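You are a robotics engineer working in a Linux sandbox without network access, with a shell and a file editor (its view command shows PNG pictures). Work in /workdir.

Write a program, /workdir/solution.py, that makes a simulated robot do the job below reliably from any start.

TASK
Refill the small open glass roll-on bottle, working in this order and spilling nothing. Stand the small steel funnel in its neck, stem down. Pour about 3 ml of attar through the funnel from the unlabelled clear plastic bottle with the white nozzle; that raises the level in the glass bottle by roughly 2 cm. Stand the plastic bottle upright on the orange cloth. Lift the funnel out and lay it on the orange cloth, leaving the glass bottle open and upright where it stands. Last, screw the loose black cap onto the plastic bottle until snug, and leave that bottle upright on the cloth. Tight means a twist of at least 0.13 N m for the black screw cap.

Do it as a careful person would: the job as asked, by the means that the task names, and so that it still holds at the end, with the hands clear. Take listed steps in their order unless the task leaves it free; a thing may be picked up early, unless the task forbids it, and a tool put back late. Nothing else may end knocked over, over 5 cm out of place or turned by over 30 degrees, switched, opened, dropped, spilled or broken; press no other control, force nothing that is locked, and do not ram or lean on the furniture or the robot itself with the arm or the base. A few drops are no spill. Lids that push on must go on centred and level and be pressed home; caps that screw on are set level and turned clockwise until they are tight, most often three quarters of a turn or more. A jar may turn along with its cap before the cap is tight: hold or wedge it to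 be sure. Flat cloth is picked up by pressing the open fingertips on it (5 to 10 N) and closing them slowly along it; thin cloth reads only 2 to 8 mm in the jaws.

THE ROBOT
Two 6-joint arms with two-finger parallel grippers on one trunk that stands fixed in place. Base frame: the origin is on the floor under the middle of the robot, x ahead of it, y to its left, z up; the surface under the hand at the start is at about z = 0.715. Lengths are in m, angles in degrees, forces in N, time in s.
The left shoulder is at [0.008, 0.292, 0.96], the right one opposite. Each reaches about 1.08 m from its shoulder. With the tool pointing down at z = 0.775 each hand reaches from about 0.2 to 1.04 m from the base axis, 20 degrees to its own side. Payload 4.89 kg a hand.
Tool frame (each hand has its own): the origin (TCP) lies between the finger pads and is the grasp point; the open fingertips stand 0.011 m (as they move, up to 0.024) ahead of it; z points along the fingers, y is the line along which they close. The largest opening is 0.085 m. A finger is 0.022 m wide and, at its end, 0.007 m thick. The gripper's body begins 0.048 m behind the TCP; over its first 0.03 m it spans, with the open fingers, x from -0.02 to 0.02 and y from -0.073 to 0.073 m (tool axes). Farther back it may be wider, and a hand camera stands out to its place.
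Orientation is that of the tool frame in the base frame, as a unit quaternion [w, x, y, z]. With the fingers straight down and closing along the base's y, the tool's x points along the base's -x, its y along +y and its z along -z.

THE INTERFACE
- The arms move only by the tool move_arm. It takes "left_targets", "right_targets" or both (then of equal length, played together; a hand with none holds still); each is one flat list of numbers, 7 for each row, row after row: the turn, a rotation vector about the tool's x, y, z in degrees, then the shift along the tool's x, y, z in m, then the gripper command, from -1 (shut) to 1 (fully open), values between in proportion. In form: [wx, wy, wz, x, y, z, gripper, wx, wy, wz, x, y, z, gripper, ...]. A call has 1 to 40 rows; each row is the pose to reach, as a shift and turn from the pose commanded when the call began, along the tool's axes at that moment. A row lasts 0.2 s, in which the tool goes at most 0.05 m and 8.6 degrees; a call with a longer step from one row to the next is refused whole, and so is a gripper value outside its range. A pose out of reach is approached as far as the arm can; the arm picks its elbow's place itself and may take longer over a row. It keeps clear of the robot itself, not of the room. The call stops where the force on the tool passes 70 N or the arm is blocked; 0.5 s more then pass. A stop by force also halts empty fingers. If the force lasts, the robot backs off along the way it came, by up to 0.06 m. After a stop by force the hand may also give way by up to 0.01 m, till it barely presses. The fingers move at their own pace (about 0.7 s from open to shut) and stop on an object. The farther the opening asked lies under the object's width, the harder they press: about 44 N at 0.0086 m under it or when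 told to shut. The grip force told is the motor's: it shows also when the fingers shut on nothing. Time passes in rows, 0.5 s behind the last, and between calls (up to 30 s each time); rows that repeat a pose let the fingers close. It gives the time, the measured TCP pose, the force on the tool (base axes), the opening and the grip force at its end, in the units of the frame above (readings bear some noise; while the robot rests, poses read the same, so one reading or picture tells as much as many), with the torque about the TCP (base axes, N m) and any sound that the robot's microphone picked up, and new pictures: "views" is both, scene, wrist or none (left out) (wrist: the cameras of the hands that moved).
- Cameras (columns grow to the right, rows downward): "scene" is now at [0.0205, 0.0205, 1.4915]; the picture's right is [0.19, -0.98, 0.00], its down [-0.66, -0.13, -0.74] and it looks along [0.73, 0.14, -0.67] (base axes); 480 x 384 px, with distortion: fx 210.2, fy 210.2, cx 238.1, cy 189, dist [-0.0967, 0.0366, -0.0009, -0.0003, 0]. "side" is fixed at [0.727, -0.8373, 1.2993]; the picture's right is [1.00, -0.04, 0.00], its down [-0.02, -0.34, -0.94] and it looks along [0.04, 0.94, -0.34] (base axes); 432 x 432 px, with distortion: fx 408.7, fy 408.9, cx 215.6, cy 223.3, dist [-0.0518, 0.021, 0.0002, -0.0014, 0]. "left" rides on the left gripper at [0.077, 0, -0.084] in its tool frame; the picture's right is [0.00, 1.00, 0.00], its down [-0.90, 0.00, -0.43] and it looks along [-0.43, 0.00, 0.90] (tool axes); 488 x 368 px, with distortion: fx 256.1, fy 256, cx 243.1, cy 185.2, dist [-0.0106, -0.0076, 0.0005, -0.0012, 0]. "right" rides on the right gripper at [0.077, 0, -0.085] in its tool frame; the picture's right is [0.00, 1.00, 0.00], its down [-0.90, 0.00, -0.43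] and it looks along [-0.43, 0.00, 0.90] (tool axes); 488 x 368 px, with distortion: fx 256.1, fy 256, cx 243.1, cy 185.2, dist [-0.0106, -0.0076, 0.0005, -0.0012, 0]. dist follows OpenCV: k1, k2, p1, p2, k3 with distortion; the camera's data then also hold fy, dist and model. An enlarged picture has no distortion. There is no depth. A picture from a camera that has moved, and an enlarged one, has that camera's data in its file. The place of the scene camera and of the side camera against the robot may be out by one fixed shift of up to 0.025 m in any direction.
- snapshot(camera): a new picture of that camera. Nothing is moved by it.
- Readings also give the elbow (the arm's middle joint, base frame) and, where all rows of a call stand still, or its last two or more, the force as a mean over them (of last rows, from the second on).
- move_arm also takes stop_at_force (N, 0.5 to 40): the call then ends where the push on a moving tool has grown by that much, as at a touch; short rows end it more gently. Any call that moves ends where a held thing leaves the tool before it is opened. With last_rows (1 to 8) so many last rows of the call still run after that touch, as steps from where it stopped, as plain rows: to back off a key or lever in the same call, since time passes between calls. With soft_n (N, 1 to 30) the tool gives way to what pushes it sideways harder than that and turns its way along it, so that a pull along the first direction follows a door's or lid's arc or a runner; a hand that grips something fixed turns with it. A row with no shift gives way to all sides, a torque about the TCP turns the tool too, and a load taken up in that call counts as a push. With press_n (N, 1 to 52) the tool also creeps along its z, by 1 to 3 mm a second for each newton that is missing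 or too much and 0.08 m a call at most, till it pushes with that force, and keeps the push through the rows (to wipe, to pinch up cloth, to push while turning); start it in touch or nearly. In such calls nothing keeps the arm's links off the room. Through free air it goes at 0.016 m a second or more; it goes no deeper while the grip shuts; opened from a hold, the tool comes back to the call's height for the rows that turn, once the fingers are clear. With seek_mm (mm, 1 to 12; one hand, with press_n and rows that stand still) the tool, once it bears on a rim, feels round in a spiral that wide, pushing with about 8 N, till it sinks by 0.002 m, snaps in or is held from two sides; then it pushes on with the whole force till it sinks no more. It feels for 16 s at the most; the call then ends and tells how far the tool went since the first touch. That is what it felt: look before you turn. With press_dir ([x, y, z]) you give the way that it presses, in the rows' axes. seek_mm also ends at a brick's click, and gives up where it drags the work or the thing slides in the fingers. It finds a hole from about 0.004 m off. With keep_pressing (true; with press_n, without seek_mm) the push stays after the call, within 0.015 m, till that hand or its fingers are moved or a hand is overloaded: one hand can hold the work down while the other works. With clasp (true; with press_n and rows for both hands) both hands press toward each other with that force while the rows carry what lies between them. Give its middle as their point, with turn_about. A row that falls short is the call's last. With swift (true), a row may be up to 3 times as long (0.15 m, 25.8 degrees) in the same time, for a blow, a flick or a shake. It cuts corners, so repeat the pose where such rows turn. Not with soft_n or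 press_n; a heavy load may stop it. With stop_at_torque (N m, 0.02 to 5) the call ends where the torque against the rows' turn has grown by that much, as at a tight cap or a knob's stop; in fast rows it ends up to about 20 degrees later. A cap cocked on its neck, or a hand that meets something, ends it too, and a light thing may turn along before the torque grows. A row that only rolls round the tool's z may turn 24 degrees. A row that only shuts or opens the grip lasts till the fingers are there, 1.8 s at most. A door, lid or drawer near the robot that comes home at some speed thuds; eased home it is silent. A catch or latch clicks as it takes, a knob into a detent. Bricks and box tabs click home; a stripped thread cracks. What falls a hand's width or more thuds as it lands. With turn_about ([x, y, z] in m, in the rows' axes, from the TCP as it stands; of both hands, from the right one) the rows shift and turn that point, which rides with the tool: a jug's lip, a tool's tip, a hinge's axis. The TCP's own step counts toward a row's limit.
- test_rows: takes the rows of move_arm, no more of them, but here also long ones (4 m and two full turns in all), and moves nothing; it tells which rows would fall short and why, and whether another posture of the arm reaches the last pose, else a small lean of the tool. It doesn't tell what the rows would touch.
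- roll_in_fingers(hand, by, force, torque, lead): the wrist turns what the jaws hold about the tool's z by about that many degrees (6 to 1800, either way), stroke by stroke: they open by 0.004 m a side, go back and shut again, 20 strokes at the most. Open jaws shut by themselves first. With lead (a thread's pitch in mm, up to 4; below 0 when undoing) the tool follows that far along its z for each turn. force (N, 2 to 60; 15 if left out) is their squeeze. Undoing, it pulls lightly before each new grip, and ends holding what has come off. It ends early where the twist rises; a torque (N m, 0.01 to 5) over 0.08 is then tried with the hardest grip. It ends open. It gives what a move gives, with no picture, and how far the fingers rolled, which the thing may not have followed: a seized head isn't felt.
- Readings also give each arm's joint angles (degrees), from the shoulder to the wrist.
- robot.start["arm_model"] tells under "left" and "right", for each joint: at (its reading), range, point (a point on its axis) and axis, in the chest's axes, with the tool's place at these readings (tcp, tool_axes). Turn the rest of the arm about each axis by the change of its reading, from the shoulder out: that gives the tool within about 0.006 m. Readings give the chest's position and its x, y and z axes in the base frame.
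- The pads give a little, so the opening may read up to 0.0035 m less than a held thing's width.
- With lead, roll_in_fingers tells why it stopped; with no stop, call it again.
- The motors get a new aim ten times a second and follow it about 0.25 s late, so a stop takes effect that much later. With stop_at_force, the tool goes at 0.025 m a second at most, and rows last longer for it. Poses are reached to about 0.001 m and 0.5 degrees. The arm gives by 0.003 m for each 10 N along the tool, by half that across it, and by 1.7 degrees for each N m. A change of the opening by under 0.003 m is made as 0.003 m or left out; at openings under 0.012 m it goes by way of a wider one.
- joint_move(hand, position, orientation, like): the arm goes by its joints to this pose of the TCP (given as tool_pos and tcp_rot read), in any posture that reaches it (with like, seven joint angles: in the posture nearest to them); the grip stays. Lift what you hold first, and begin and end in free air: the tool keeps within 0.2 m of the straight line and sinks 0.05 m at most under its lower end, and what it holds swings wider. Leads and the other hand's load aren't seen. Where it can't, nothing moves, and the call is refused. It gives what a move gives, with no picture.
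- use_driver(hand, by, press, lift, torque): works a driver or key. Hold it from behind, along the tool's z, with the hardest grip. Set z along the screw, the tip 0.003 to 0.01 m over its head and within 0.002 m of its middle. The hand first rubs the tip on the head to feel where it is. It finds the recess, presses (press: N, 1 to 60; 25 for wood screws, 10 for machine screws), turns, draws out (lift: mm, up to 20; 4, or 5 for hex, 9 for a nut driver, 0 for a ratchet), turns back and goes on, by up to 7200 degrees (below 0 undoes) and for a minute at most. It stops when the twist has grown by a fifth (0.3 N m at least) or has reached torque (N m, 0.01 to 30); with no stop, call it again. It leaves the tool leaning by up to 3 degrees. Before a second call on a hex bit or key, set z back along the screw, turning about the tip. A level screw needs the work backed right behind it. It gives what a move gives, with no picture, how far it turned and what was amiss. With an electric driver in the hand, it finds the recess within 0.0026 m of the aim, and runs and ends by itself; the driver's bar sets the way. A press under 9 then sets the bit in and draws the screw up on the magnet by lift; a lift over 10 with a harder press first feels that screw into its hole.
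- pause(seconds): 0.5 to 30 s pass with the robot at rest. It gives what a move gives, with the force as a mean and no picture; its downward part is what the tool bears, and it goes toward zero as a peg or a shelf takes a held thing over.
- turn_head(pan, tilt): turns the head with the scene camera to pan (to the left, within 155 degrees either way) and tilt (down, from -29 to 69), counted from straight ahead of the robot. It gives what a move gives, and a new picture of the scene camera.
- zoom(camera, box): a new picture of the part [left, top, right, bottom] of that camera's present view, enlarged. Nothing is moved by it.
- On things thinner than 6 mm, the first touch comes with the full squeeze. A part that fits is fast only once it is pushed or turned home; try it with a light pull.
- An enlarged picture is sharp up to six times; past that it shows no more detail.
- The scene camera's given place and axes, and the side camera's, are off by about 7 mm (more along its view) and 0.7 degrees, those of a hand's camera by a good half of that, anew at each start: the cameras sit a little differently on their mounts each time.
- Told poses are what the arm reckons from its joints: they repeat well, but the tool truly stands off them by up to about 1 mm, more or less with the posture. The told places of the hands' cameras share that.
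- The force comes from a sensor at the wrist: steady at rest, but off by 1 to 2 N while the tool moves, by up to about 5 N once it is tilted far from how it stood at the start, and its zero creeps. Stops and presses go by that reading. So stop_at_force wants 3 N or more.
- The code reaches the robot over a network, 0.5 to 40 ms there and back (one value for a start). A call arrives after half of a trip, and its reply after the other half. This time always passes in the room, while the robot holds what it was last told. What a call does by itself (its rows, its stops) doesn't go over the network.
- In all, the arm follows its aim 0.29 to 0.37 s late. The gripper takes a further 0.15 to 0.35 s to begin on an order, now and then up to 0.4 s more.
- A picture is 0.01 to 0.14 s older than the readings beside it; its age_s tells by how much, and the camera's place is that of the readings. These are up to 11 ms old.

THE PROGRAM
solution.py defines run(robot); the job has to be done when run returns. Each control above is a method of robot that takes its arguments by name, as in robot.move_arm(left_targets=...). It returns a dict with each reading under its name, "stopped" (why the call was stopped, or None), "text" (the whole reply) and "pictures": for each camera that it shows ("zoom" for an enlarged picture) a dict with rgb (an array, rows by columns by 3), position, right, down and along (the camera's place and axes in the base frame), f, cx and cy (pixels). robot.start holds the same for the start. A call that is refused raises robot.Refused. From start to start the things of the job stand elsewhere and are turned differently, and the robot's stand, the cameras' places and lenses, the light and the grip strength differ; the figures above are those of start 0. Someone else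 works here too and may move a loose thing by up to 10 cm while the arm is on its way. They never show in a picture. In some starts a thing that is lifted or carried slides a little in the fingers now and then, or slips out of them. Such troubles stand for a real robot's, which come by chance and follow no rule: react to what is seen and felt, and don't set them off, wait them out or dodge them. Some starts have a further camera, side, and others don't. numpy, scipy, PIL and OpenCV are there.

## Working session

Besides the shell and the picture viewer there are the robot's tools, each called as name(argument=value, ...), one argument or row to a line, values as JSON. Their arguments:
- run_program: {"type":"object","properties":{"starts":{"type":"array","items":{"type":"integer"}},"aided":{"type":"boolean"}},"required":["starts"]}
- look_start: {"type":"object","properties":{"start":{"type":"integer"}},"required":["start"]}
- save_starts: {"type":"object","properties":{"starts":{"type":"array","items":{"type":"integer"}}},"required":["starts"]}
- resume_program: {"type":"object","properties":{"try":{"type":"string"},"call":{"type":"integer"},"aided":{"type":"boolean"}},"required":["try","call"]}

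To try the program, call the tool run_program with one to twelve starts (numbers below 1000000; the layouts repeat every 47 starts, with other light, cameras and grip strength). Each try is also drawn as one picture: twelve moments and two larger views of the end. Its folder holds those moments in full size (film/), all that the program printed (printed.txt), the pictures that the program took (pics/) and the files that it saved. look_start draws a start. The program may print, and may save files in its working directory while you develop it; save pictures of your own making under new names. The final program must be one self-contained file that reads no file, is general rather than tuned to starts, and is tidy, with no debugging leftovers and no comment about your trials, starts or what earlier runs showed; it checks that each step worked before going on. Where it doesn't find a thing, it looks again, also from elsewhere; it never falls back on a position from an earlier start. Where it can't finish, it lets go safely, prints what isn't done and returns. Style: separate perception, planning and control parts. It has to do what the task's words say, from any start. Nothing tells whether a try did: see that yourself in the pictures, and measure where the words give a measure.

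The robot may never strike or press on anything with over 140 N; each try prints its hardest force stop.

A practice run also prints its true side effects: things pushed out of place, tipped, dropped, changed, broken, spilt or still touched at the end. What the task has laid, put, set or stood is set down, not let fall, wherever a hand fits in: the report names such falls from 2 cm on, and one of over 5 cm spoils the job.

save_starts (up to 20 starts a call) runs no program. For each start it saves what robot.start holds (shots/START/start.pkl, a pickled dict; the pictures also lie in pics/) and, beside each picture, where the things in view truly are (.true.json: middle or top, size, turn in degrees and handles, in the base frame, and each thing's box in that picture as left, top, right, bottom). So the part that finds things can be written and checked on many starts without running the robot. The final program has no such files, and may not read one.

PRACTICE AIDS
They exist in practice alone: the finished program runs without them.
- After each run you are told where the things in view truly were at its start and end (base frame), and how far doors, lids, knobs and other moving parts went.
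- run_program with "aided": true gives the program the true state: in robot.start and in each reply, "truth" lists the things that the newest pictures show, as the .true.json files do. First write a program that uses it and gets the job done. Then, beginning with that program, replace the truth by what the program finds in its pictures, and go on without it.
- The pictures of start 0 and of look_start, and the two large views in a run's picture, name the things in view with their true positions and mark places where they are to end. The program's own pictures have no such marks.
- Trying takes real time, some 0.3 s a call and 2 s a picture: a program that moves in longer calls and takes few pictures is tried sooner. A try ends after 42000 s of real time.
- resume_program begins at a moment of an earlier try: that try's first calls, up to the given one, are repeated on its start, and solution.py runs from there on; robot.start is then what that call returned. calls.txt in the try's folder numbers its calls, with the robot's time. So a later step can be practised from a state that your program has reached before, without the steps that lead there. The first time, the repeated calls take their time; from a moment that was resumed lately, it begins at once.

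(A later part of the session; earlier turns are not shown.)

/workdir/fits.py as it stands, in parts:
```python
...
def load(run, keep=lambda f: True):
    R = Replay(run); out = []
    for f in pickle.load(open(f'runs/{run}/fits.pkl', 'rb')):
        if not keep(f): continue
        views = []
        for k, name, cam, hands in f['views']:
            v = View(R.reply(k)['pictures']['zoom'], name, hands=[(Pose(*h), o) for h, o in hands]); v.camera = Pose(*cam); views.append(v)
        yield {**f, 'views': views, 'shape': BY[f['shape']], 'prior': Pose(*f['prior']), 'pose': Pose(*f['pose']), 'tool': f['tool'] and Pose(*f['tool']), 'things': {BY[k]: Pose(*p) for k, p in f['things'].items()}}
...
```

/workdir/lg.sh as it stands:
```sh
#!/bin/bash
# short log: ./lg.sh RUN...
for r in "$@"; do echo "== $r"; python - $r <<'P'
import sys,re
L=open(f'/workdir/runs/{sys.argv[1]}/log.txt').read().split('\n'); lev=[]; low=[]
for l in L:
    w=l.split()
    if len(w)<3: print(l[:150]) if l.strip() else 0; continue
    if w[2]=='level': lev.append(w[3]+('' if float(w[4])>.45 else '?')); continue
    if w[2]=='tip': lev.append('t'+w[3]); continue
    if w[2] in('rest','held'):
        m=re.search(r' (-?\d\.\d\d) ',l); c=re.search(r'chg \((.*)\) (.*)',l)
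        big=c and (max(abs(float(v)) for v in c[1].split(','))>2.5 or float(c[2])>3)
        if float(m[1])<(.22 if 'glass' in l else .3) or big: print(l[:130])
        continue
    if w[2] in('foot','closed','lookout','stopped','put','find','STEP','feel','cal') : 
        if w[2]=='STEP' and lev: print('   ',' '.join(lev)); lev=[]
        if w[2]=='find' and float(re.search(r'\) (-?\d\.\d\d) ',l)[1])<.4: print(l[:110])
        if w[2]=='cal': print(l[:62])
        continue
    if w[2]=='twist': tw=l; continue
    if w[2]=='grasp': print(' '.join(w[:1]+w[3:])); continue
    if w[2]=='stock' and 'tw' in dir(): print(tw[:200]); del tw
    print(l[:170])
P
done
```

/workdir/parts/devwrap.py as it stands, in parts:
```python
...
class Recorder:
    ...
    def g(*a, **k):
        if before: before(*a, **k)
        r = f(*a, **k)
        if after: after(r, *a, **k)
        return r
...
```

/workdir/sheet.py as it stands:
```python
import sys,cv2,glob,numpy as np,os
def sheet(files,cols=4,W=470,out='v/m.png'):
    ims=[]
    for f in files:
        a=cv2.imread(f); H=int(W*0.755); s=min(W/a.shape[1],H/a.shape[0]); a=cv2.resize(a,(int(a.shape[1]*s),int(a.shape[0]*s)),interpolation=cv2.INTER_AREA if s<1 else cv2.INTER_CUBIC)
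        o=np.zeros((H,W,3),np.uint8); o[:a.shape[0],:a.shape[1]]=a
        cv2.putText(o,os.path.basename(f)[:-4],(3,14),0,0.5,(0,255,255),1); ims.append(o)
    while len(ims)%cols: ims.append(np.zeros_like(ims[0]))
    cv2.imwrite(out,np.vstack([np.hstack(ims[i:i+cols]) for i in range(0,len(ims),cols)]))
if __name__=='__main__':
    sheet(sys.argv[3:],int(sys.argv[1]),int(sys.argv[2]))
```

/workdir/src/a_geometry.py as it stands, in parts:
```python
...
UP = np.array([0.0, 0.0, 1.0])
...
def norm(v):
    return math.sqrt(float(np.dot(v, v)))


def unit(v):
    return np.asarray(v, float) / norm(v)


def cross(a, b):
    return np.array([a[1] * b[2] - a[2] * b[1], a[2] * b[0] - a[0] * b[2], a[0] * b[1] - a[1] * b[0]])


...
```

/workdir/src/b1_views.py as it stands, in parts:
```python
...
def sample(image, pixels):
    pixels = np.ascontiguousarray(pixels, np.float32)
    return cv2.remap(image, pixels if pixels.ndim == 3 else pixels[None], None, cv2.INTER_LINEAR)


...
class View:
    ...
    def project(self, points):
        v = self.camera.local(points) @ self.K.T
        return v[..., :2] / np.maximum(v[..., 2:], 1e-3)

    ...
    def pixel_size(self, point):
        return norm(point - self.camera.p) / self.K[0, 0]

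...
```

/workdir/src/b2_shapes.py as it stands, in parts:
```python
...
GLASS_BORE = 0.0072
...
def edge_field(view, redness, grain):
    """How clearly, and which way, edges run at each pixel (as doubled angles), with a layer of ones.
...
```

```bash
cd /workdir && cp -r src bak/025; ./lg.sh 025_start55 025_start65 025_start0 025_start5
```

```text
== 025_start55
30 42s cal (835.4,-243.3,844.2) (1087.4,160.1,844.2) 1125 (-1.
30 42s stock caperr(-0.1,-0.2,-1.2) t0.0/0 plaerr(0.3,-0.8,-0.2) t0.1/0 glaerr(0.1,-0.8,-0.5) t0.0/0 funerr(0.4,-1.0,-0.6) t1.2/0 litter 10
30 funnel r az0 p46 r0 m32
57 plastic bottle lF az-45 p80 r180 m5
    9.8 t60 t78 9.6 t84 9.6 t90 9.6 t96 9.8 t102 9.8 t108 12.6? 12.6? t108 16.4 t108 20.4 t108 23.8 t108 26.4 t108 28.4
158 funnel r az14 p54 r0 m24
165 328s  rest funnel r 0.20 err(1.1,-0.5,-0.7) t0.5/0
165 328s TROUBLE the funnel is not where it was
182 356s stock caperr(-0.5,-0.5,-1.2) t0.1/0 plaerr(0.2,-0.9,-0.2) t0.1/0 glaerr(-0.3,-1.3,-0.7) t0.1/0 funerr(0.4,-0.9,-1.1) t1.5/0 litter 16
182 funnel r az15 p56 r0 m25
189 372s  rest funnel r 0.23 err(1.2,-0.6,-0.8) t0.6/0
193 378s  held funnel r 0.24 err(1.1,-1.0,-0.6) t0.4/1 chg (0.1,-0.3,-0.0) 0.2
201 397s  rest funnel r 0.29 err(-0.1,-1.4,-0.8) t66.9/67
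201 397s RESTAND plastic bottle
201 397s RESTAND cap
201 397s TROUBLE the cap cannot be reached
217 450s stock caperr(-1.0,-0.7,-1.1) t0.1/0 plaerr(-0.4,-0.6,-0.1) t0.2/0 glaerr(-0.7,-1.3,-0.4) t0.1/0 funerr(-0.6,-0.4,-1.3) t68.1/67 litter 27
217 cap r az89 p45 r180 m-5
228 469s TROUBLE the right hand has no clear way out
228 469s TROUBLE the right hand has no clear way out
228 469s TROUBLE the right hand has no clear way out
228 469s TROUBLE the right hand has no clear way out
228 469s TROUBLE the right hand has no clear way out
228 469s TROUBLE the right hand has no clear way out
228 469s TROUBLE the right hand has no clear way out
228 469s TROUBLE the right hand has no clear way out
== 025_start65
30 42s cal (791.9,-182.5,843.5) (1044.3,204.3,843.5) 1013 (-3.
30 42s  find funnel (0,) 0.14 err(174.5,176.0,9.2) t1.2/71
30 42s stock caperr(-0.0,-0.6,-1.9) t0.0/0 plaerr(0.2,-0.6,-1.0) t0.1/0 glaerr(-0.0,-0.3,-0.9) t0.0/0 funerr(0.2,-0.3,-1.1) t71.5/71 litter 8
31 funnel l az2 p16 r180 m29
43 100s  held funnel l 0.50 err(-12.8,-0.2,-25.9) t66.7/71 chg (-18.7,0.3,21.2) 4.5
48 118s  held funnel lr 0.18 err(25.2,-14.3,-0.3) t0.5/1 chg (1.2,0.9,0.5) 0.5
48 118s TROUBLE the funnel is not seen in the fingers
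63 149s stock caperr(0.1,-0.9,-1.8) t0.1/0 plaerr(0.5,-0.6,-0.9) t0.1/0 glaerr(0.0,-0.3,-0.3) t0.1/0 litter 13
63 149s TROUBLE the left hand has no clear route
77 172s stock caperr(-0.1,-0.8,-1.8) t0.1/0 plaerr(0.3,-0.6,-1.0) t0.2/0 glaerr(-0.1,-0.4,-1.0) t0.0/0 litter 14
81 189s  held funnel lr 0.24 err(7.0,-4.2,-2.9) t7.0/1 chg (17.6,0.1,-16.3) 7.2
84 192s  held funnel lr 0.42 err(0.1,-0.2,-0.5) t6.5/6 chg (2.3,-0.1,-6.2) 6.3
96 plastic bottle lF az-14 p80 r180 m13
    8.2 t60 t78 8.2 t84 8.2 t90 8.4 t96 8.2 t102 8.2 t108 12.4? 12.4? t108 17.0? 17.8? 17.8? t108 21.2 t108 25.4 t108 26.4 t108 28.4
199 funnel r az30 p45 r0 m24
220 cap l az-74 p14 r0 m22
233 plastic bottle rF az35 p87 r180 m9
339 650s   twist own 23 23 38 | holder 39 35 53
359 689s stock caperr(-0.7,0.0,-2.0) t0.1/0 plaerr(-0.3,-0.4,-0.8) t0.3/0 glaerr(-0.5,-0.3,-0.9) t0.1/0 funerr(0.0,0.2,-1.7) t67.3/67 litter 9
== 025_start0
30 43s cal (842.5,-229.9,844.6) (1094.5,156.2,844.6) 1045 (-1.
30 43s stock caperr(-1.1,0.7,-0.8) t0.1/0 plaerr(-0.8,0.2,0.2) t0.0/0 glaerr(-0.7,-0.0,-0.1) t0.0/0 funerr(-1.0,0.0,0.3) t1.5/0 litter 9
30 funnel r az12 p25 r0 m29
57 plastic bottle lF az-15 p88 r180 m9
    10.0 t60 t78 10.0 t84 10.0 t90 10.0 t96 10.0 t102 10.0 t108 12.0? 12.2? t108 16.4 t108 20.6 t108 23.6 t111 28.6
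151 funnel r az15 p45 r0 m17
170 cap r az59 p35 r0 m14
183 plastic bottle lF az-45 p87 r180 m12
194 371s  held cap lr 0.46 err(-0.5,2.1,1.8) t0.8/0 chg (-2.7,-1.2,0.2) 0.7
388 696s   twist own 2 13 15 15 20 18 21 26 27 | holder 6 13 14 9 16 22 22 19 23
408 735s stock caperr(-1.5,0.7,-1.2) t0.9/0 plaerr(-2.0,0.5,0.4) t0.4/0 glaerr(-1.4,-0.0,0.3) t0.1/0 funerr(-1.5,0.5,-0.2) t67.8/67 litter 9
== 025_start5
30 40s cal (800.6,-133.0,846.6) (1036.0,253.4,846.6) 1073 (-1.
30 40s stock caperr(-1.3,1.3,1.2) t0.0/0 plaerr(-0.9,0.8,2.2) t0.1/0 glaerr(-1.0,0.6,1.8) t0.0/0 funerr(-0.5,0.7,1.5) t1.0/0 litter 9
30 funnel r az44 p55 r0 m29
57 plastic bottle lF az0 p80 r180 m16
    9.6 t60 t78 9.6 t84 9.6 t90 9.6 t96 9.6 t102 9.8 t108 8.6? 8.6? t114 18.2 t114 23.2 t114 28.0
145 funnel r az29 p44 r0 m28
165 cap l az15 p15 r0 m15
178 plastic bottle rF az25 p87 r180 m5
292 541s   twist own 0 6 15 16 18 19 18 21 24 23 25 33 | holder 4 6 13 15 15 16 19 19 16 22 20 25
313 581s stock caperr(-0.8,0.7,0.8) t0.4/0 plaerr(-0.7,0.6,1.7) t0.1/0 glaerr(-0.7,0.7,1.9) t0.1/0 funerr(-1.0,0.3,1.3) t66.5/67 litter 13
```

```bash
cd /workdir && ./lg.sh 025_start71 025_start73 025_start90 025_start11
```

```text
== 025_start71
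30 40s cal (840.3,-186.3,844.2) (1092.2,217.0,844.2) 1124 (3.9
30 40s stock caperr(-0.1,-0.4,-1.0) t0.1/0 plaerr(0.3,-0.8,-0.0) t0.0/0 glaerr(0.4,-0.9,-0.6) t0.0/0 funerr(0.1,-1.6,-0.4) t2.3/1 litter 9
31 funnel l az-29 p47 r0 m32
59 plastic bottle lF az-29 p80 r180 m16
    8.8 t60 t78 8.8 t84 8.8 t90 8.8 t96 8.8 t102 8.8 t108 11.6? 11.6? t108 16.0 t108 19.6 t108 23.2 t108 25.2 t111 27.8
157 funnel l az-16 p36 r0 m22
173 351s  held funnel l 0.41 err(-0.4,0.9,-1.7) t68.0/68 chg (-0.4,2.6,0.1) 0.6
178 360s RESTAND plastic bottle
178 360s RESTAND cap
178 cap l az0 p15 r0 m22
197 cap l az-14 p35 r0 m15
208 plastic bottle rF az43 p88 r180 m9
366 724s   twist own 8 0 17 14 16 12 22 20 21 27 29 29 | holder 8 6 7 17 14 14 20 19 25 32 34 29
386 762s stock caperr(0.3,-0.9,-1.4) t0.8/0 plaerr(0.1,-0.9,-0.1) t0.1/0 glaerr(-0.2,-0.8,-0.0) t0.1/0 funerr(0.4,-0.9,-1.4) t68.1/67 litter 10
== 025_start73
30 42s cal (801.6,-169.6,844.1) (1036.7,216.9,844.1) 1125 (-4.
30 42s stock caperr(-0.4,1.8,-1.3) t0.1/0 plaerr(0.1,1.5,-0.5) t0.1/0 glaerr(0.1,1.0,-0.5) t0.0/0 funerr(-0.2,1.6,-0.9) t0.7/0 litter 8
30 42s RESTAND plastic bottle
31 plastic bottle l az-15 p44 r0 m55
49 funnel l az-30 p45 r0 m31
76 plastic bottle rF az14 p79 r180 m16
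137 262s  held plastic bottle r 0.28 err(1.0,-0.6,-0.3) t90.2/90 chg (0.0,-0.5,0.0) 0.2
143 273s  held plastic bottle r 0.29 err(1.1,-0.5,0.7) t90.1/90 chg (0.1,0.4,-0.1) 0.0
149 284s  held plastic bottle r 0.29 err(1.0,-0.5,-0.1) t90.3/90 chg (0.1,0.1,0.1) 0.0
155 295s  held plastic bottle r 0.29 err(0.8,-0.8,-0.0) t90.3/90 chg (0.1,-0.1,-0.1) 0.1
161 306s  held plastic bottle r 0.29 err(1.2,-0.6,0.2) t93.1/93 chg (-0.1,0.0,0.0) 0.1
167 314s  held plastic bottle r 0.29 err(1.4,-0.8,0.4) t93.1/93 chg (0.2,-0.0,-0.0) 0.1
    9.8 t60 t78 9.8 t84 9.8 t90 9.8 t96 9.8 t102 9.8 t108 12.2? 12.2? t108 15.4 t108 18.4 t108 21.0 t111 26.0 t111 28.6
176 funnel r az16 p45 r0 m24
199 cap l az-44 p15 r0 m18
211 plastic bottle rF az25 p88 r180 m10
320 611s   twist own 24 27 26 | holder 23 23 24
340 650s stock caperr(-0.1,1.6,-1.7) t0.4/0 plaerr(-0.0,1.7,-0.5) t0.2/0 glaerr(0.4,1.5,-0.4) t0.1/0 funerr(0.1,0.8,-1.3) t66.9/67 litter 21
== 025_start90
30 40s cal (739.6,-124.2,845.2) (991.7,262.1,845.2) 1161 (1.8,
30 40s stock caperr(-1.2,0.2,-0.2) t0.0/0 plaerr(-0.7,-0.0,0.8) t0.0/0 glaerr(-1.0,-0.3,0.4) t0.0/0 funerr(-0.5,-0.4,0.3) t0.4/0 litter 8
30 funnel r az14 p45 r0 m32
56 103s RESTAND plastic bottle
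57 plastic bottle l az-14 p30 r0 m42
68 133s  held plastic bottle l 0.29 err(0.6,-1.6,-0.3) t1.4/0 chg (-0.5,-0.9,0.9) 1.2
76 plastic bottle rF az27 p79 r180 m17
103 209s  held plastic bottle r 0.29 err(-0.3,-0.5,1.0) t70.3/69 chg (-0.4,0.1,1.2) 0.2
127 242s  held plastic bottle r 0.28 err(0.9,-0.1,0.5) t81.2/81 chg (0.1,0.3,-0.0) 0.2
133 250s  held plastic bottle r 0.29 err(0.3,-0.3,-0.2) t84.3/84 chg (-0.1,-0.4,-0.3) 0.1
141 262s  held plastic bottle r 0.26 err(0.1,-0.2,0.6) t90.0/90 chg (0.0,0.2,0.1) 0.1
147 273s  held plastic bottle r 0.28 err(-0.1,-0.4,-0.4) t90.2/90 chg (0.2,-0.1,0.1) 0.0
153 284s  held plastic bottle r 0.28 err(-0.2,-0.6,-0.4) t90.1/90 chg (0.1,-0.2,-0.1) 0.1
159 294s  held plastic bottle r 0.28 err(-0.0,-0.6,0.3) t90.3/90 chg (-0.0,0.1,0.0) 0.2
165 301s  held plastic bottle r 0.28 err(0.2,-0.4,0.2) t89.9/90 chg (0.2,-0.2,-0.0) 0.2
171 309s  held plastic bottle r 0.26 err(0.2,0.4,-0.2) t89.9/90 chg (-0.0,0.3,-0.0) 0.1
    9.0 t60 t78 9.8 t81 9.8 t87 9.2 t93 9.0 t99 9.8 t102 9.8 t108 12.6? 12.6? t108 17.4 t108 22.0 t108 25.8 t108 27.0 t108 29.0
181 funnel l az-1 p43 r0 m27
200 cap l az-74 p4 r0 m27
213 plastic bottle rF az19 p88 r180 m13
224 432s  held cap lr 0.51 err(-0.2,-1.2,0.4) t0.8/1 chg (2.7,1.1,-0.3) 0.7
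315 575s   twist own 32 | holder 40
335 613s stock caperr(-0.2,0.1,-0.8) t0.6/0 plaerr(-0.1,-0.2,0.3) t0.2/0 glaerr(-1.8,-0.1,1.3) t0.1/0 funerr(-0.3,0.4,-0.0) t67.8/67 litter 11
== 025_start11
30 40s cal (793.5,-195.0,847.1) (1045.5,208.2,847.1) 1139 (-0.
30 40s stock caperr(-1.6,-0.9,1.8) t0.0/0 plaerr(-0.9,0.1,2.4) t0.6/2 glaerr(-1.2,-1.3,2.2) t0.0/0 funerr(-1.5,-2.2,2.2) t0.2/0 litter 8
30 funnel r az14 p45 r0 m32
57 plastic bottle lF az-60 p80 r180 m6
120 223s SLID plain plastic bottle (0.9,0.3,-4.5) tilt 90 open 0.0429
123 226s  held plastic bottle l 0.40 err(-0.9,-2.0,0.8) t90.2/90 chg (1.3,0.3,-4.5) 0.3
    10.2 t60 t78 10.0 t84 10.2 t90 10.2 t96 10.2 t102 10.2 t108 13.2? 13.2? t108 16.6 t108 20.8 t108 24.8 t108 27.4 t108 28.6
150 285s SLID plain plastic bottle (-4.7,-0.3,-2.2) tilt 3 open 0.0429
151 285s  held plastic bottle l 0.35 err(-2.2,-1.5,1.0) t3.1/3 chg (-4.8,1.5,-0.1) 3.2
157 funnel r az28 p45 r0 m27
177 cap l az-59 p15 r0 m21
190 plastic bottle rF az52 p87 r180 m9
296 556s TRUTH plain plastic bottle [0.861, -0.024, 0.891] -> [0.849, -0.023, 0.891] 0
296 556s TRUTH black screw cap [0.861, -0.024, 0.939] -> [0.849, -0.023, 0.939] 0
292 543s   twist own 23 62 | holder 29 65
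312 581s stock caperr(-1.9,-1.2,1.1) t0.6/0 plaerr(-1.4,-1.5,1.8) t0.2/0 glaerr(-1.5,-1.3,2.5) t0.2/0 funerr(-1.7,-1.2,1.8) t67.1/67 litter 21
```

```bash
cd /workdir && grep -E "twist|put |feel" runs/025_start11/log.txt | cut -c1-200; grep -E "twist" runs/025_start{90,65,73}/log.txt | tail -n 30 | awk -F: '{if($1!=p&&p!="")print l2"\n"l1; l2=l1; l1=$0; p=$1} END{print l2"\n"l1}' | cut -c1-220; python - <<'E'
import pickle,numpy as np
s,c=pickle.load(open('runs/025_start11/rec.pkl','rb'))
for k in range(284,296):
    r=c[k][2]
    print(k,c[k][0],[a for a in c[k][1]][:1],*[np.round(r.get(a,0),4) for a in('left_tool_pos','left_opening','left_wrist_force','right_tool_pos','right_opening','right_wrist_force')])
E
cat show.py | head -30
```

```text
50 100s  feel False (832.3,118.0,942.2) [1.4 0.5 0.8]
148 270s put lF az-14 p79 r180 m48 (855.4,-24.9,892.3)
153 290s  feel True (859.2,-24.3,895.9) [-0.9 -2.5  1. ]
168 322s put r az58 p22 r180 m32 (917.1,-104.2,874.9)
173 340s  feel True (916.7,-103.2,876.4) [0.5 0.  1.7]
207 408s  feel True (858.2,-25.5,969.3) [ 0.3 -0.8  0.9]
227 443s   twist own 3 3 3 1 2 3 3 3 0 0 -2 0 -1 -3 -1 | holder 3 5 7 7 14 11 11 11 12 9 6 13 9 14 16
245 470s   twist own 2 0 1 0 2 2 3 0 0 0 0 -2 0 -4 -1 | holder 12 9 10 12 12 11 9 8 6 12 5 2 10 14 20
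263 497s   twist own 2 1 1 1 0 1 0 -1 0 0 -1 0 -2 -3 -2 | holder 5 8 8 7 12 6 8 9 9 8 10 6 3 6 4
287 531s   twist own 1 2 2 -1 0 0 1 -2 0 -1 2 6 7 7 9 12 15 15 18 14 18 | holder 5 7 12 2 3 3 7 0 2 8 10 16 18 19 23 29 23 26 29 22 20
292 543s   twist own 23 62 | holder 29 65
runs/025_start90/log.txt:311 566s   twist own 2 2 2 4 2 3 1 2 2 1 7 9 10 11 15 17 17 21 21 22 21 24 23 | holder 7 10 2 6 6 3 4 4 0 0 4 8 7 14 16 17 18 23 23 27 27 29 29
runs/025_start90/log.txt:315 575s   twist own 32 | holder 40
runs/025_start65/log.txt:333 636s   twist own 3 1 2 1 4 4 4 3 5 5 10 11 9 13 15 16 18 20 21 26 24 27 28 | holder 3 -1 7 0 -7 -7 -6 -5 -1 -2 0 1 2 1 5 6 4 6 10 11 13 12 10
runs/025_start65/log.txt:339 650s   twist own 23 23 38 | holder 39 35 53
runs/025_start73/log.txt:314 599s   twist own 3 3 0 4 6 7 5 7 7 7 7 8 16 17 19 22 23 25 25 26 29 | holder 0 4 0 0 -3 -5 -9 -12 -14 -14 -15 -6 -2 -1 4 6 9 10 14 16 18
runs/025_start73/log.txt:320 611s   twist own 24 27 26 | holder 23 23 24
284 move_arm ['left_targets'] [ 0.8611 -0.0251  0.9554] 0.0257 [-4.2  2.9  0.4] [ 0.8515 -0.0411  0.9049] 0.044 [ 6.4 -2.5  1.3]
285 move_arm ['left_targets'] [ 0.8614 -0.0255  0.9556] 0.0257 [-3.5  3.9 -0.2] [ 0.8517 -0.0415  0.9053] 0.044 [ 6.6 -3.6  1.1]
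286 move_arm ['left_targets'] [ 0.8614 -0.0251  0.9557] 0.0257 [-4.2  2.6  0.5] [ 0.8517 -0.0411  0.9054] 0.044 [ 7.  -2.8  1.3]
287 move_arm ['left_targets'] [ 0.8622 -0.0253  0.9559] 0.0483 [ 0.3 -0.8 -0.2] [ 0.8493 -0.0388  0.9052] 0.044 [2.8 1.3 0.6]
288 move_arm ['left_targets'] [ 0.8588 -0.0288  0.9555] 0.0483 [ 0.4 -0.4 -0.3] [ 0.8493 -0.0388  0.9052] 0.044 [2.7 1.3 0.7]
289 move_arm ['left_targets'] [ 0.8583 -0.0275  0.956 ] 0.0259 [-1.3  2.4  0.2] [ 0.8501 -0.04    0.9051] 0.044 [ 3.9 -1.7  1.6]
290 move_arm ['left_targets'] [ 0.8588 -0.0275  0.9558] 0.0259 [-2.2  1.9 -0.2] [ 0.8506 -0.04    0.9051] 0.044 [ 4.7 -0.9  1.3]
291 move_arm ['left_targets'] [ 0.8585 -0.0271  0.9559] 0.0259 [-0.8  2.  -0.1] [ 0.8502 -0.0397  0.9052] 0.044 [ 4.3 -0.9  1.1]
292 move_arm ['left_targets'] [ 0.859  -0.0286  0.9558] 0.0481 [0.6 0.3 0.6] [ 0.8493 -0.0388  0.905 ] 0.044 [2.2 0.9 0.7]
293 move_arm ['left_targets'] [ 0.859  -0.0293  0.9956] 0.0481 [ 0.  -0.6  0.1] [ 0.8493 -0.0388  0.905 ] 0.044 [2.2 0.8 0.8]
294 move_arm ['left_targets'] [0.5617 0.3608 1.1803] 0.0481 [ 0.7 -0.4 -0.2] [ 0.8493 -0.0387  0.905 ] 0.044 [2.2 0.9 1.3]
295 move_arm ['right_targets'] [0.5618 0.3608 1.1803] 0.0481 [ 0.7 -0.6 -0.3] [ 0.8493 -0.0387  0.905 ] 0.0659 [2.5 1.  1.1]
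"""python show.py RUN cols width call... : draw fitted outlines on the views used by the fits at these log call numbers."""
from fits import *
from sheet import sheet
want = [int(a) for a in sys.argv[4:]]; ims = {}
for f in load(sys.argv[1], lambda f: f['n'] in want):
    for k, v in enumerate(f['views']):
        im = ims.setdefault((f['n'], k), canvas(v))
        if f['kind'] == 'level':
            for h, c in ((f['score'][0], (0, 255, 0)),):
                u = v.project(f['pose'].along(h)) * 2; cv2.line(im, (int(u[0]) - 250, int(u[1])), (int(u[0]) - 150, int(u[1])), c, 2)
        else: draw(im, v, f['shape'], f['pose'], f['things'], (0, 255, 0) if f['kind'] == 'rest' else (0, 255, 255))
fs = []
for (n, k), im in sorted(ims.items()): fs.append(f'v/{n}_{k}.png'); cv2.imwrite(fs[-1], im)
sheet(fs, int(sys.argv[2]), int(sys.argv[3]))
```

```bash
cd /workdir && python show.py 025_start65 4 380 39 43 48 81 && sed -n 9,26p runs/025_start65/log.txt | cut -c1-160
```

```text
30 42s STEP seat_funnel cpu 64
31 78s grasp funnel l az2 p16 r180 m29
35 91s  rest funnel l 0.40 err(-1.1,1.2,-1.2) t70.5/71
37 93s  rest funnel l 0.38 err(-1.2,0.8,-1.8) t70.6/71
39 94s  rest funnel l 0.43 err(-1.3,1.3,-2.2) t71.2/71
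41 98s  closed 0.0412 24.4 [0.3 0.2 0.7]
43 100s  held funnel l 0.50 err(-12.8,-0.2,-25.9) t66.7/71 chg (-18.7,0.3,21.2) 4.5
45 110s lookout r az45 p64 r0 m-10
48 118s  rest glass bottle lr 0.27 err(-0.1,-0.0,-0.4) t0.0/0
48 118s  held funnel lr 0.18 err(25.2,-14.3,-0.3) t0.5/1 chg (1.2,0.9,0.5) 0.5
48 118s TROUBLE the funnel is not seen in the fingers
63 149s stock caperr(0.1,-0.9,-1.8) t0.1/0 plaerr(0.5,-0.6,-0.9) t0.1/0 glaerr(0.0,-0.3,-0.3) t0.1/0 litter 13
63 149s STEP seat_funnel cpu 70
63 149s TROUBLE the left hand has no clear route
77 172s stock caperr(-0.1,-0.8,-1.8) t0.1/0 plaerr(0.3,-0.6,-1.0) t0.2/0 glaerr(-0.1,-0.4,-1.0) t0.0/0 litter 14
77 172s STEP seat_funnel cpu 73
78 183s lookout r az60 p57 r0 m-9
81 189s  rest glass bottle lr 0.30 err(-0.4,0.1,-0.7) t0.1/0
```

View /workdir/v/m.png

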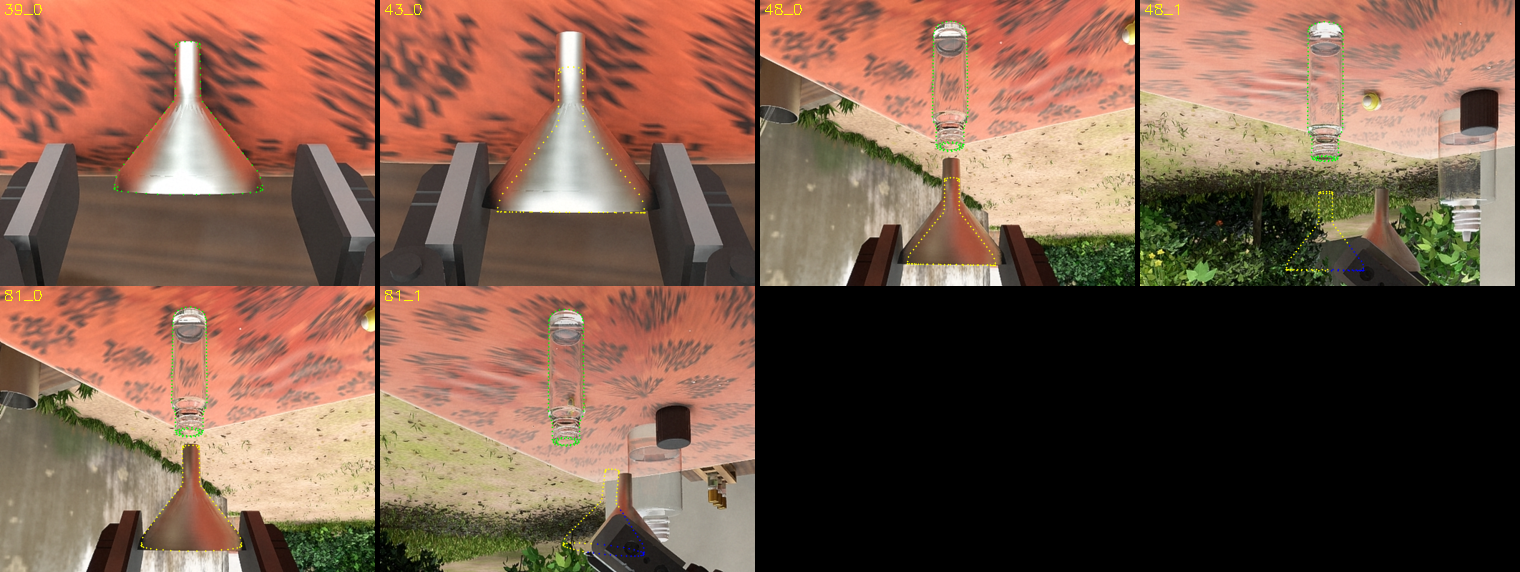

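```bash
cd /workdir && python - <<'E'
import pickle,numpy as np
s,c=pickle.load(open('runs/025_start11/rec.pkl','rb'))
for k in list(range(196,210))+list(range(294,300)):
    r=c[k][2]
    t=[(x['name'][:5],x['centre'],x['tilt'],x.get('turn')) for x in r.get('truth',[]) if x['name'] in('plain plastic bottle',)]
    print(k,c[k][0],[a for a in c[k][1]][:1],*[np.round(r[a],4) for a in('right_tool_pos','right_opening','right_wrist_force','left_tool_pos') if a in r],t)
print([t for t in c[202][2].get('truth',c[201][2].get('truth',[])) if 'plain' in t['name']])
s,c=pickle.load(open('runs/025_start55/rec.pkl','rb'))
for k in range(214,233):
    r=c[k][2]
    print(k,c[k][0],[a for a in c[k][1]][:1],*[np.round(r[a],3) for a in('right_tool_pos','right_opening','right_joint angles','left_tool_pos') if a in r])
E
tail -22 runs/025_start55/log.txt | head -12 | cut -c1-150
```

```text
196 move_arm ['right_targets'] [ 0.8493 -0.0395  0.9049] 0.0675 [1.9 0.9 1.6] [ 0.8524 -0.0254  0.9942] [('plain', [0.859, -0.024, 0.891], 0, None)]
197 zoom ['camera'] [('plain', [0.859, -0.024, 0.891], 0, None)]
198 move_arm ['right_targets'] [ 0.8493 -0.0384  0.9048] 0.0675 [2.  0.7 1.3] [ 0.8524 -0.0255  0.9941] [('plain', [0.859, -0.024, 0.891], 0, None)]
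199 move_arm ['right_targets'] [ 0.8493 -0.0385  0.9049] 0.044 [1.9 0.6 1.5] [ 0.8524 -0.0255  0.9942] [('plain', [0.861, -0.024, 0.891], 0, None)]
200 zoom ['camera'] [('plain', [0.861, -0.024, 0.891], 0, None)]
201 zoom ['camera'] [('plain', [0.861, -0.024, 0.891], 0, None)]
202 move_arm ['left_targets'] [ 0.8493 -0.0385  0.9049] 0.044 [1.9 0.5 1.4] [ 0.8586 -0.0246  0.9848] [('plain', [0.861, -0.024, 0.891], 0, None)]
203 zoom ['camera'] [('plain', [0.861, -0.024, 0.891], 0, None)]
204 zoom ['camera'] [('plain', [0.861, -0.024, 0.891], 0, None)]
205 move_arm ['left_targets'] [ 0.8493 -0.0385  0.9049] 0.044 [2.1 0.7 1.3] [ 0.8586 -0.0257  0.9837] [('plain', [0.861, -0.024, 0.891], 0, None)]
206 move_arm ['left_targets'] [ 0.8492 -0.0386  0.9049] 0.044 [1.9 0.7 1.4] [ 0.8582 -0.0255  0.9693] [('plain', [0.861, -0.024, 0.891], 0, None)]
207 move_arm ['left_targets'] [ 0.8492 -0.0388  0.9049] 0.044 [2.5 0.3 0.9] [ 0.8579 -0.0254  0.9619] [('plain', [0.86, -0.024, 0.891], 0, None)]
208 move_arm ['left_targets'] [ 0.8501 -0.039   0.905 ] 0.044 [5.6 0.2 1.1] [ 0.8602 -0.0231  0.9611] [('plain', [0.861, -0.025, 0.891], 0, None)]
209 move_arm ['left_targets'] [ 0.8495 -0.0386  0.9049] 0.044 [2.5 1.  0.9] [ 0.8598 -0.0226  0.9611] [('plain', [0.861, -0.024, 0.891], 0, None)]
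294 move_arm ['left_targets'] [ 0.8493 -0.0387  0.905 ] 0.044 [2.2 0.9 1.3] [0.5617 0.3608 1.1803] [('plain', [0.861, -0.024, 0.891], 0, None)]
295 move_arm ['right_targets'] [ 0.8493 -0.0387  0.905 ] 0.0659 [2.5 1.  1.1] [0.5618 0.3608 1.1803] [('plain', [0.849, -0.023, 0.891], 0, None)]
296 move_arm ['right_targets'] [ 0.8259 -0.069   0.9636] 0.0659 [2.4 2.1 0.8] [0.5618 0.3608 1.1803] [('plain', [0.849, -0.024, 0.891], 0, None)]
297 move_arm ['right_targets'] [ 0.7    -0.3607  1.1395] 0.0659 [3.3 2.1 0.6] [0.5618 0.3608 1.1803] [('plain', [0.849, -0.024, 0.891], 0, None)]
298 move_arm ['left_targets'] [ 0.7    -0.3607  1.1394] 0.0659 [3.4 2.  0.5] [0.5618 0.3608 1.1803] [('plain', [0.849, -0.024, 0.891], 0, None)]
299 move_arm ['left_targets'] [ 0.7    -0.3607  1.1395] 0.0659 [3.1 1.  0.1] [0.838  0.1455 1.0663] [('plain', [0.849, -0.024, 0.891], 0, None)]
[{'name': 'plain plastic bottle', 'centre': [0.861, -0.024, 0.891], 'size': [0.046, 0.046, 0.092], 'yaw': 89.0, 'tilt': 0, 'foot_top_z': [0.845, 0.937]}]
214 zoom ['camera']
215 zoom ['camera']
216 zoom ['camera']
217 move_arm ['right_targets'] [ 0.889 -0.176  1.075] 0.048 [ -0.5  39.7   0.   57.  116.4  61.3  42.6] [0.7  0.36 1.14]
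218 move_arm ['right_targets'] [ 0.941 -0.038  0.931] 0.048 [ 4.9 72.1  0.  17.6 94.6 45.  96.6] [0.7  0.36 1.14]
219 zoom ['camera']
220 move_arm ['right_targets'] [ 0.943 -0.021  0.9  ] 0.048 [ 6.  75.1  0.  16.2 97.2 45.1 98.1] [0.7  0.36 1.14]
221 zoom ['camera']
222 move_arm ['right_targets'] [ 0.943 -0.004  0.871] 0.048 [ 7.1 78.1  0.  14.7 99.9 45.3 99.7] [0.7  0.36 1.14]
223 zoom ['camera']
224 move_arm ['right_targets'] [ 0.943 -0.003  0.87 ] 0.048 [  7.2  78.1   0.   14.6  99.9  45.7 100.3] [0.7  0.36 1.14]
225 move_arm ['right_targets'] [ 0.943 -0.003  0.87 ] 0.025 [  7.2  78.1   0.   14.6  99.9  45.7 100.3] [0.7  0.36 1.14]
226 move_arm ['right_targets'] [ 0.943 -0.003  0.895] 0.025 [  7.2  77.8   0.   11.4  96.4  45.7 100.3] [0.7  0.36 1.14]
227 zoom ['camera']
228 move_arm ['right_targets'] [ 0.943 -0.003  0.87 ] 0.025 [  7.2  78.2   0.   14.3  99.8  45.7 100.3] [0.7  0.36 1.14]
229 move_arm ['right_targets'] [ 0.943 -0.003  0.87 ] 0.047 [  7.2  78.2   0.   14.3  99.8  45.7 100.3] [0.7  0.36 1.14]
230 move_arm ['right_targets'] [ 0.943 -0.003  0.92 ] 0.047 [  7.2  79.3   0.    4.8  91.4  45.7 100.3] [0.7  0.36 1.14]
231 move_arm ['right_targets'] [ 0.943 -0.003  0.919] 0.069 [  7.2  79.3   0.    4.8  91.4  45.7 100.3] [0.7  0.36 1.14]
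232 move_arm ['right_targets'] [ 0.559 -0.36   1.18 ] 0.069 [-9.4 -6.5  0.  93.6 96.8 88.3 -9.2] [0.7  0.36 1.14]
201 397s RESTAND plastic bottle
201 397s RESTAND cap
201 397s TROUBLE the cap cannot be reached
217 450s stock caperr(-1.0,-0.7,-1.1) t0.1/0 plaerr(-0.4,-0.6,-0.1) t0.2/0 glaerr(-0.7,-1.3,-0.4) t0.1/0 funerr(-0.6,-0.4,-1.3) t68.1/67 litter 27
217 450s STEP screw_cap cpu 85
217 450s grasp cap r az89 p45 r180 m-5
220 460s  rest cap r 0.57 err(-0.2,-1.1,-1.2) t0.1/0
222 462s  rest cap r 0.58 err(0.1,-1.1,-1.3) t0.2/0
224 463s  rest cap r 0.70 err(-0.2,-0.7,-2.0) t0.1/0
226 467s  closed 0.0252 32.1 [0.3 0.7 0.5]
228 469s  held cap r 0.68 err(0.4,-0.6,-3.2) t0.0/0 chg (-0.5,0.5,0.4) 0.0
228 469s TROUBLE the right hand has no clear way out
```

```bash
cd /workdir && grep -E "level" runs/025_start5/log.txt | tail -6; grep -E "level" runs/025_start65/log.txt | tail -9; cat lev.py | head -30
```

```text
108 203s  level 9.8 0.526
114 211s  level 8.6 0.400
116 214s  level 8.6 0.400
122 223s  level 18.2 0.581
128 231s  level 23.2 0.638
134 239s  level 28.0 0.577
152 309s  level 12.4 0.432
154 311s  level 12.4 0.408
160 322s  level 17.0 0.417
162 325s  level 17.8 0.435
164 327s  level 17.8 0.420
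170 338s  level 21.2 0.528
176 348s  level 25.4 0.556
182 356s  level 26.4 0.552
188 363s  level 28.4 0.531
from fits import *
rows=[]
def ring_profile(view,glass):
    a=np.linspace(0,2*math.pi,40,endpoint=False); best=[]
    f=edge_field(view,.5,1.4)
    for r in (.0072,):
        ring=np.column_stack([r*np.cos(a),r*np.sin(a),0*a]); way=np.column_stack([-np.sin(a),np.cos(a),0*a])
        P=(glass.p+LEVELS[:,None]*glass.z)[:,None]+ring; u=view.project(P); d=view.project(P+.001*way)-u
        L=np.linalg.norm(d,axis=2); t=2*np.arctan2(d[...,1],d[...,0]); s=sample(f,u)
        best.append((-(s[...,0]*np.cos(t)+s[...,1]*np.sin(t))*L).sum(1)/L.sum(1))
    return np.max(best,0)
for run in sys.argv[1:]:
    fs=list(load(run,lambda f:f['kind']=='level')); pick=[fs[k] for k in np.linspace(0,len(fs)-1,9).astype(int)] if len(fs)<28 else [fs[0]]+[fs[k] for k in np.linspace(len(fs)-16,len(fs)-1,8).astype(int)]
    row=[]
    for f in pick:
        v=f['views'][0]; g=f['pose']; u=unit(cross(UP,g.p-v.camera.p)); s=.00014; xs=np.arange(-.0105,.0105,s); hs=np.arange(.038,-.004,-s)
        im=np.ascontiguousarray(sample(v.rgb,v.project(g.p+xs[None,:,None]*u+hs[:,None,None]*UP))[...,::-1].clip(0,255).astype(np.uint8))
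        pan=np.zeros((len(hs),60,3),np.uint8); y=((hs[0]-LEVELS)/s).astype(int)
        pr=surface_profile(v,g); rp=ring_profile(v,g)
        cv2.polylines(pan,[np.column_stack([(pr-pr.min())*200,y]).astype(np.int32)],False,(255,200,0)); cv2.polylines(pan,[np.column_stack([5+rp*70,y]).astype(np.int32)],False,(0,255,255))
        k=int((hs[0]-f['score'][0])/s); cv2.line(im,(0,k),(14,k),(0,255,0)); cv2.putText(im,'%.1f'%(1000*f['score'][0]),(2,12),0,.45,(0,255,0)); row+= [im,pan]
    rows.append(np.hstack(row))
cv2.imwrite('v/m.png',np.vstack(rows))
```

```bash
cd /workdir && cat > lev.py <<'E'
"""python lev.py RUN... : rectified level pictures from the last dry reading on, with the ring-score profile."""
from fits import *
rows=[]
def profile(view,glass,levels):
    around=np.linspace(0,2*math.pi,48,endpoint=False); ring=np.column_stack([np.cos(around),np.sin(around),0*around])
    P=(glass.p+levels[:,None]*glass.z)[:,None]+GLASS_BORE*ring; u=view.project(P); d=view.project(P+.001*np.cross(UP,ring))-u
    L=np.linalg.norm(d,axis=2); t=2*np.arctan2(d[...,1],d[...,0]); s=sample(edge_field(view,.2,round(.0002/view.pixel_size(glass.p),1)),u)
    return (-(s[...,0]*np.cos(t)+s[...,1]*np.sin(t))*L).sum(1)/L.sum(1)
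for run in sys.argv[1:]:
    fs=list(load(run,lambda f:f['kind']=='level')); l=[f['score'][0] for f in fs]
    k=max(0,next((i for i in range(len(l)) if abs(l[i]-l[0])>.001),len(l))-1); pick=fs[k:][:6]+fs[-1:]; pick+=[pick[-1]]*(7-len(pick)); row=[]
    for f in pick:
        v=f['views'][0]; g=f['pose']; u=unit(cross(UP,g.p-v.camera.p)); s=.00014; xs=np.arange(-.0105,.0105,s); hs=np.arange(.038,-.004,-s)
        im=np.ascontiguousarray(sample(v.rgb,v.project(g.p+xs[None,:,None]*u+hs[:,None,None]*UP))[...,::-1].clip(0,255).astype(np.uint8))
        pan=np.zeros((len(hs),50,3),np.uint8); cv2.polylines(pan,[np.column_stack([5+profile(v,g,hs)*60,np.arange(len(hs))]).astype(np.int32)],False,(0,255,255))
        k=int((hs[0]-f['score'][0])/s); cv2.line(im,(0,k),(14,k),(0,255,0)); cv2.putText(im,'%.1f'%(1000*f['score'][0]),(2,12),0,.45,(0,255,0)); row+= [im,pan]
    rows.append(np.hstack(row))
cv2.imwrite('v/m.png',np.vstack(rows))
E
python lev.py 025_start5 025_start65 024_start4
```

```text
(no output)
```

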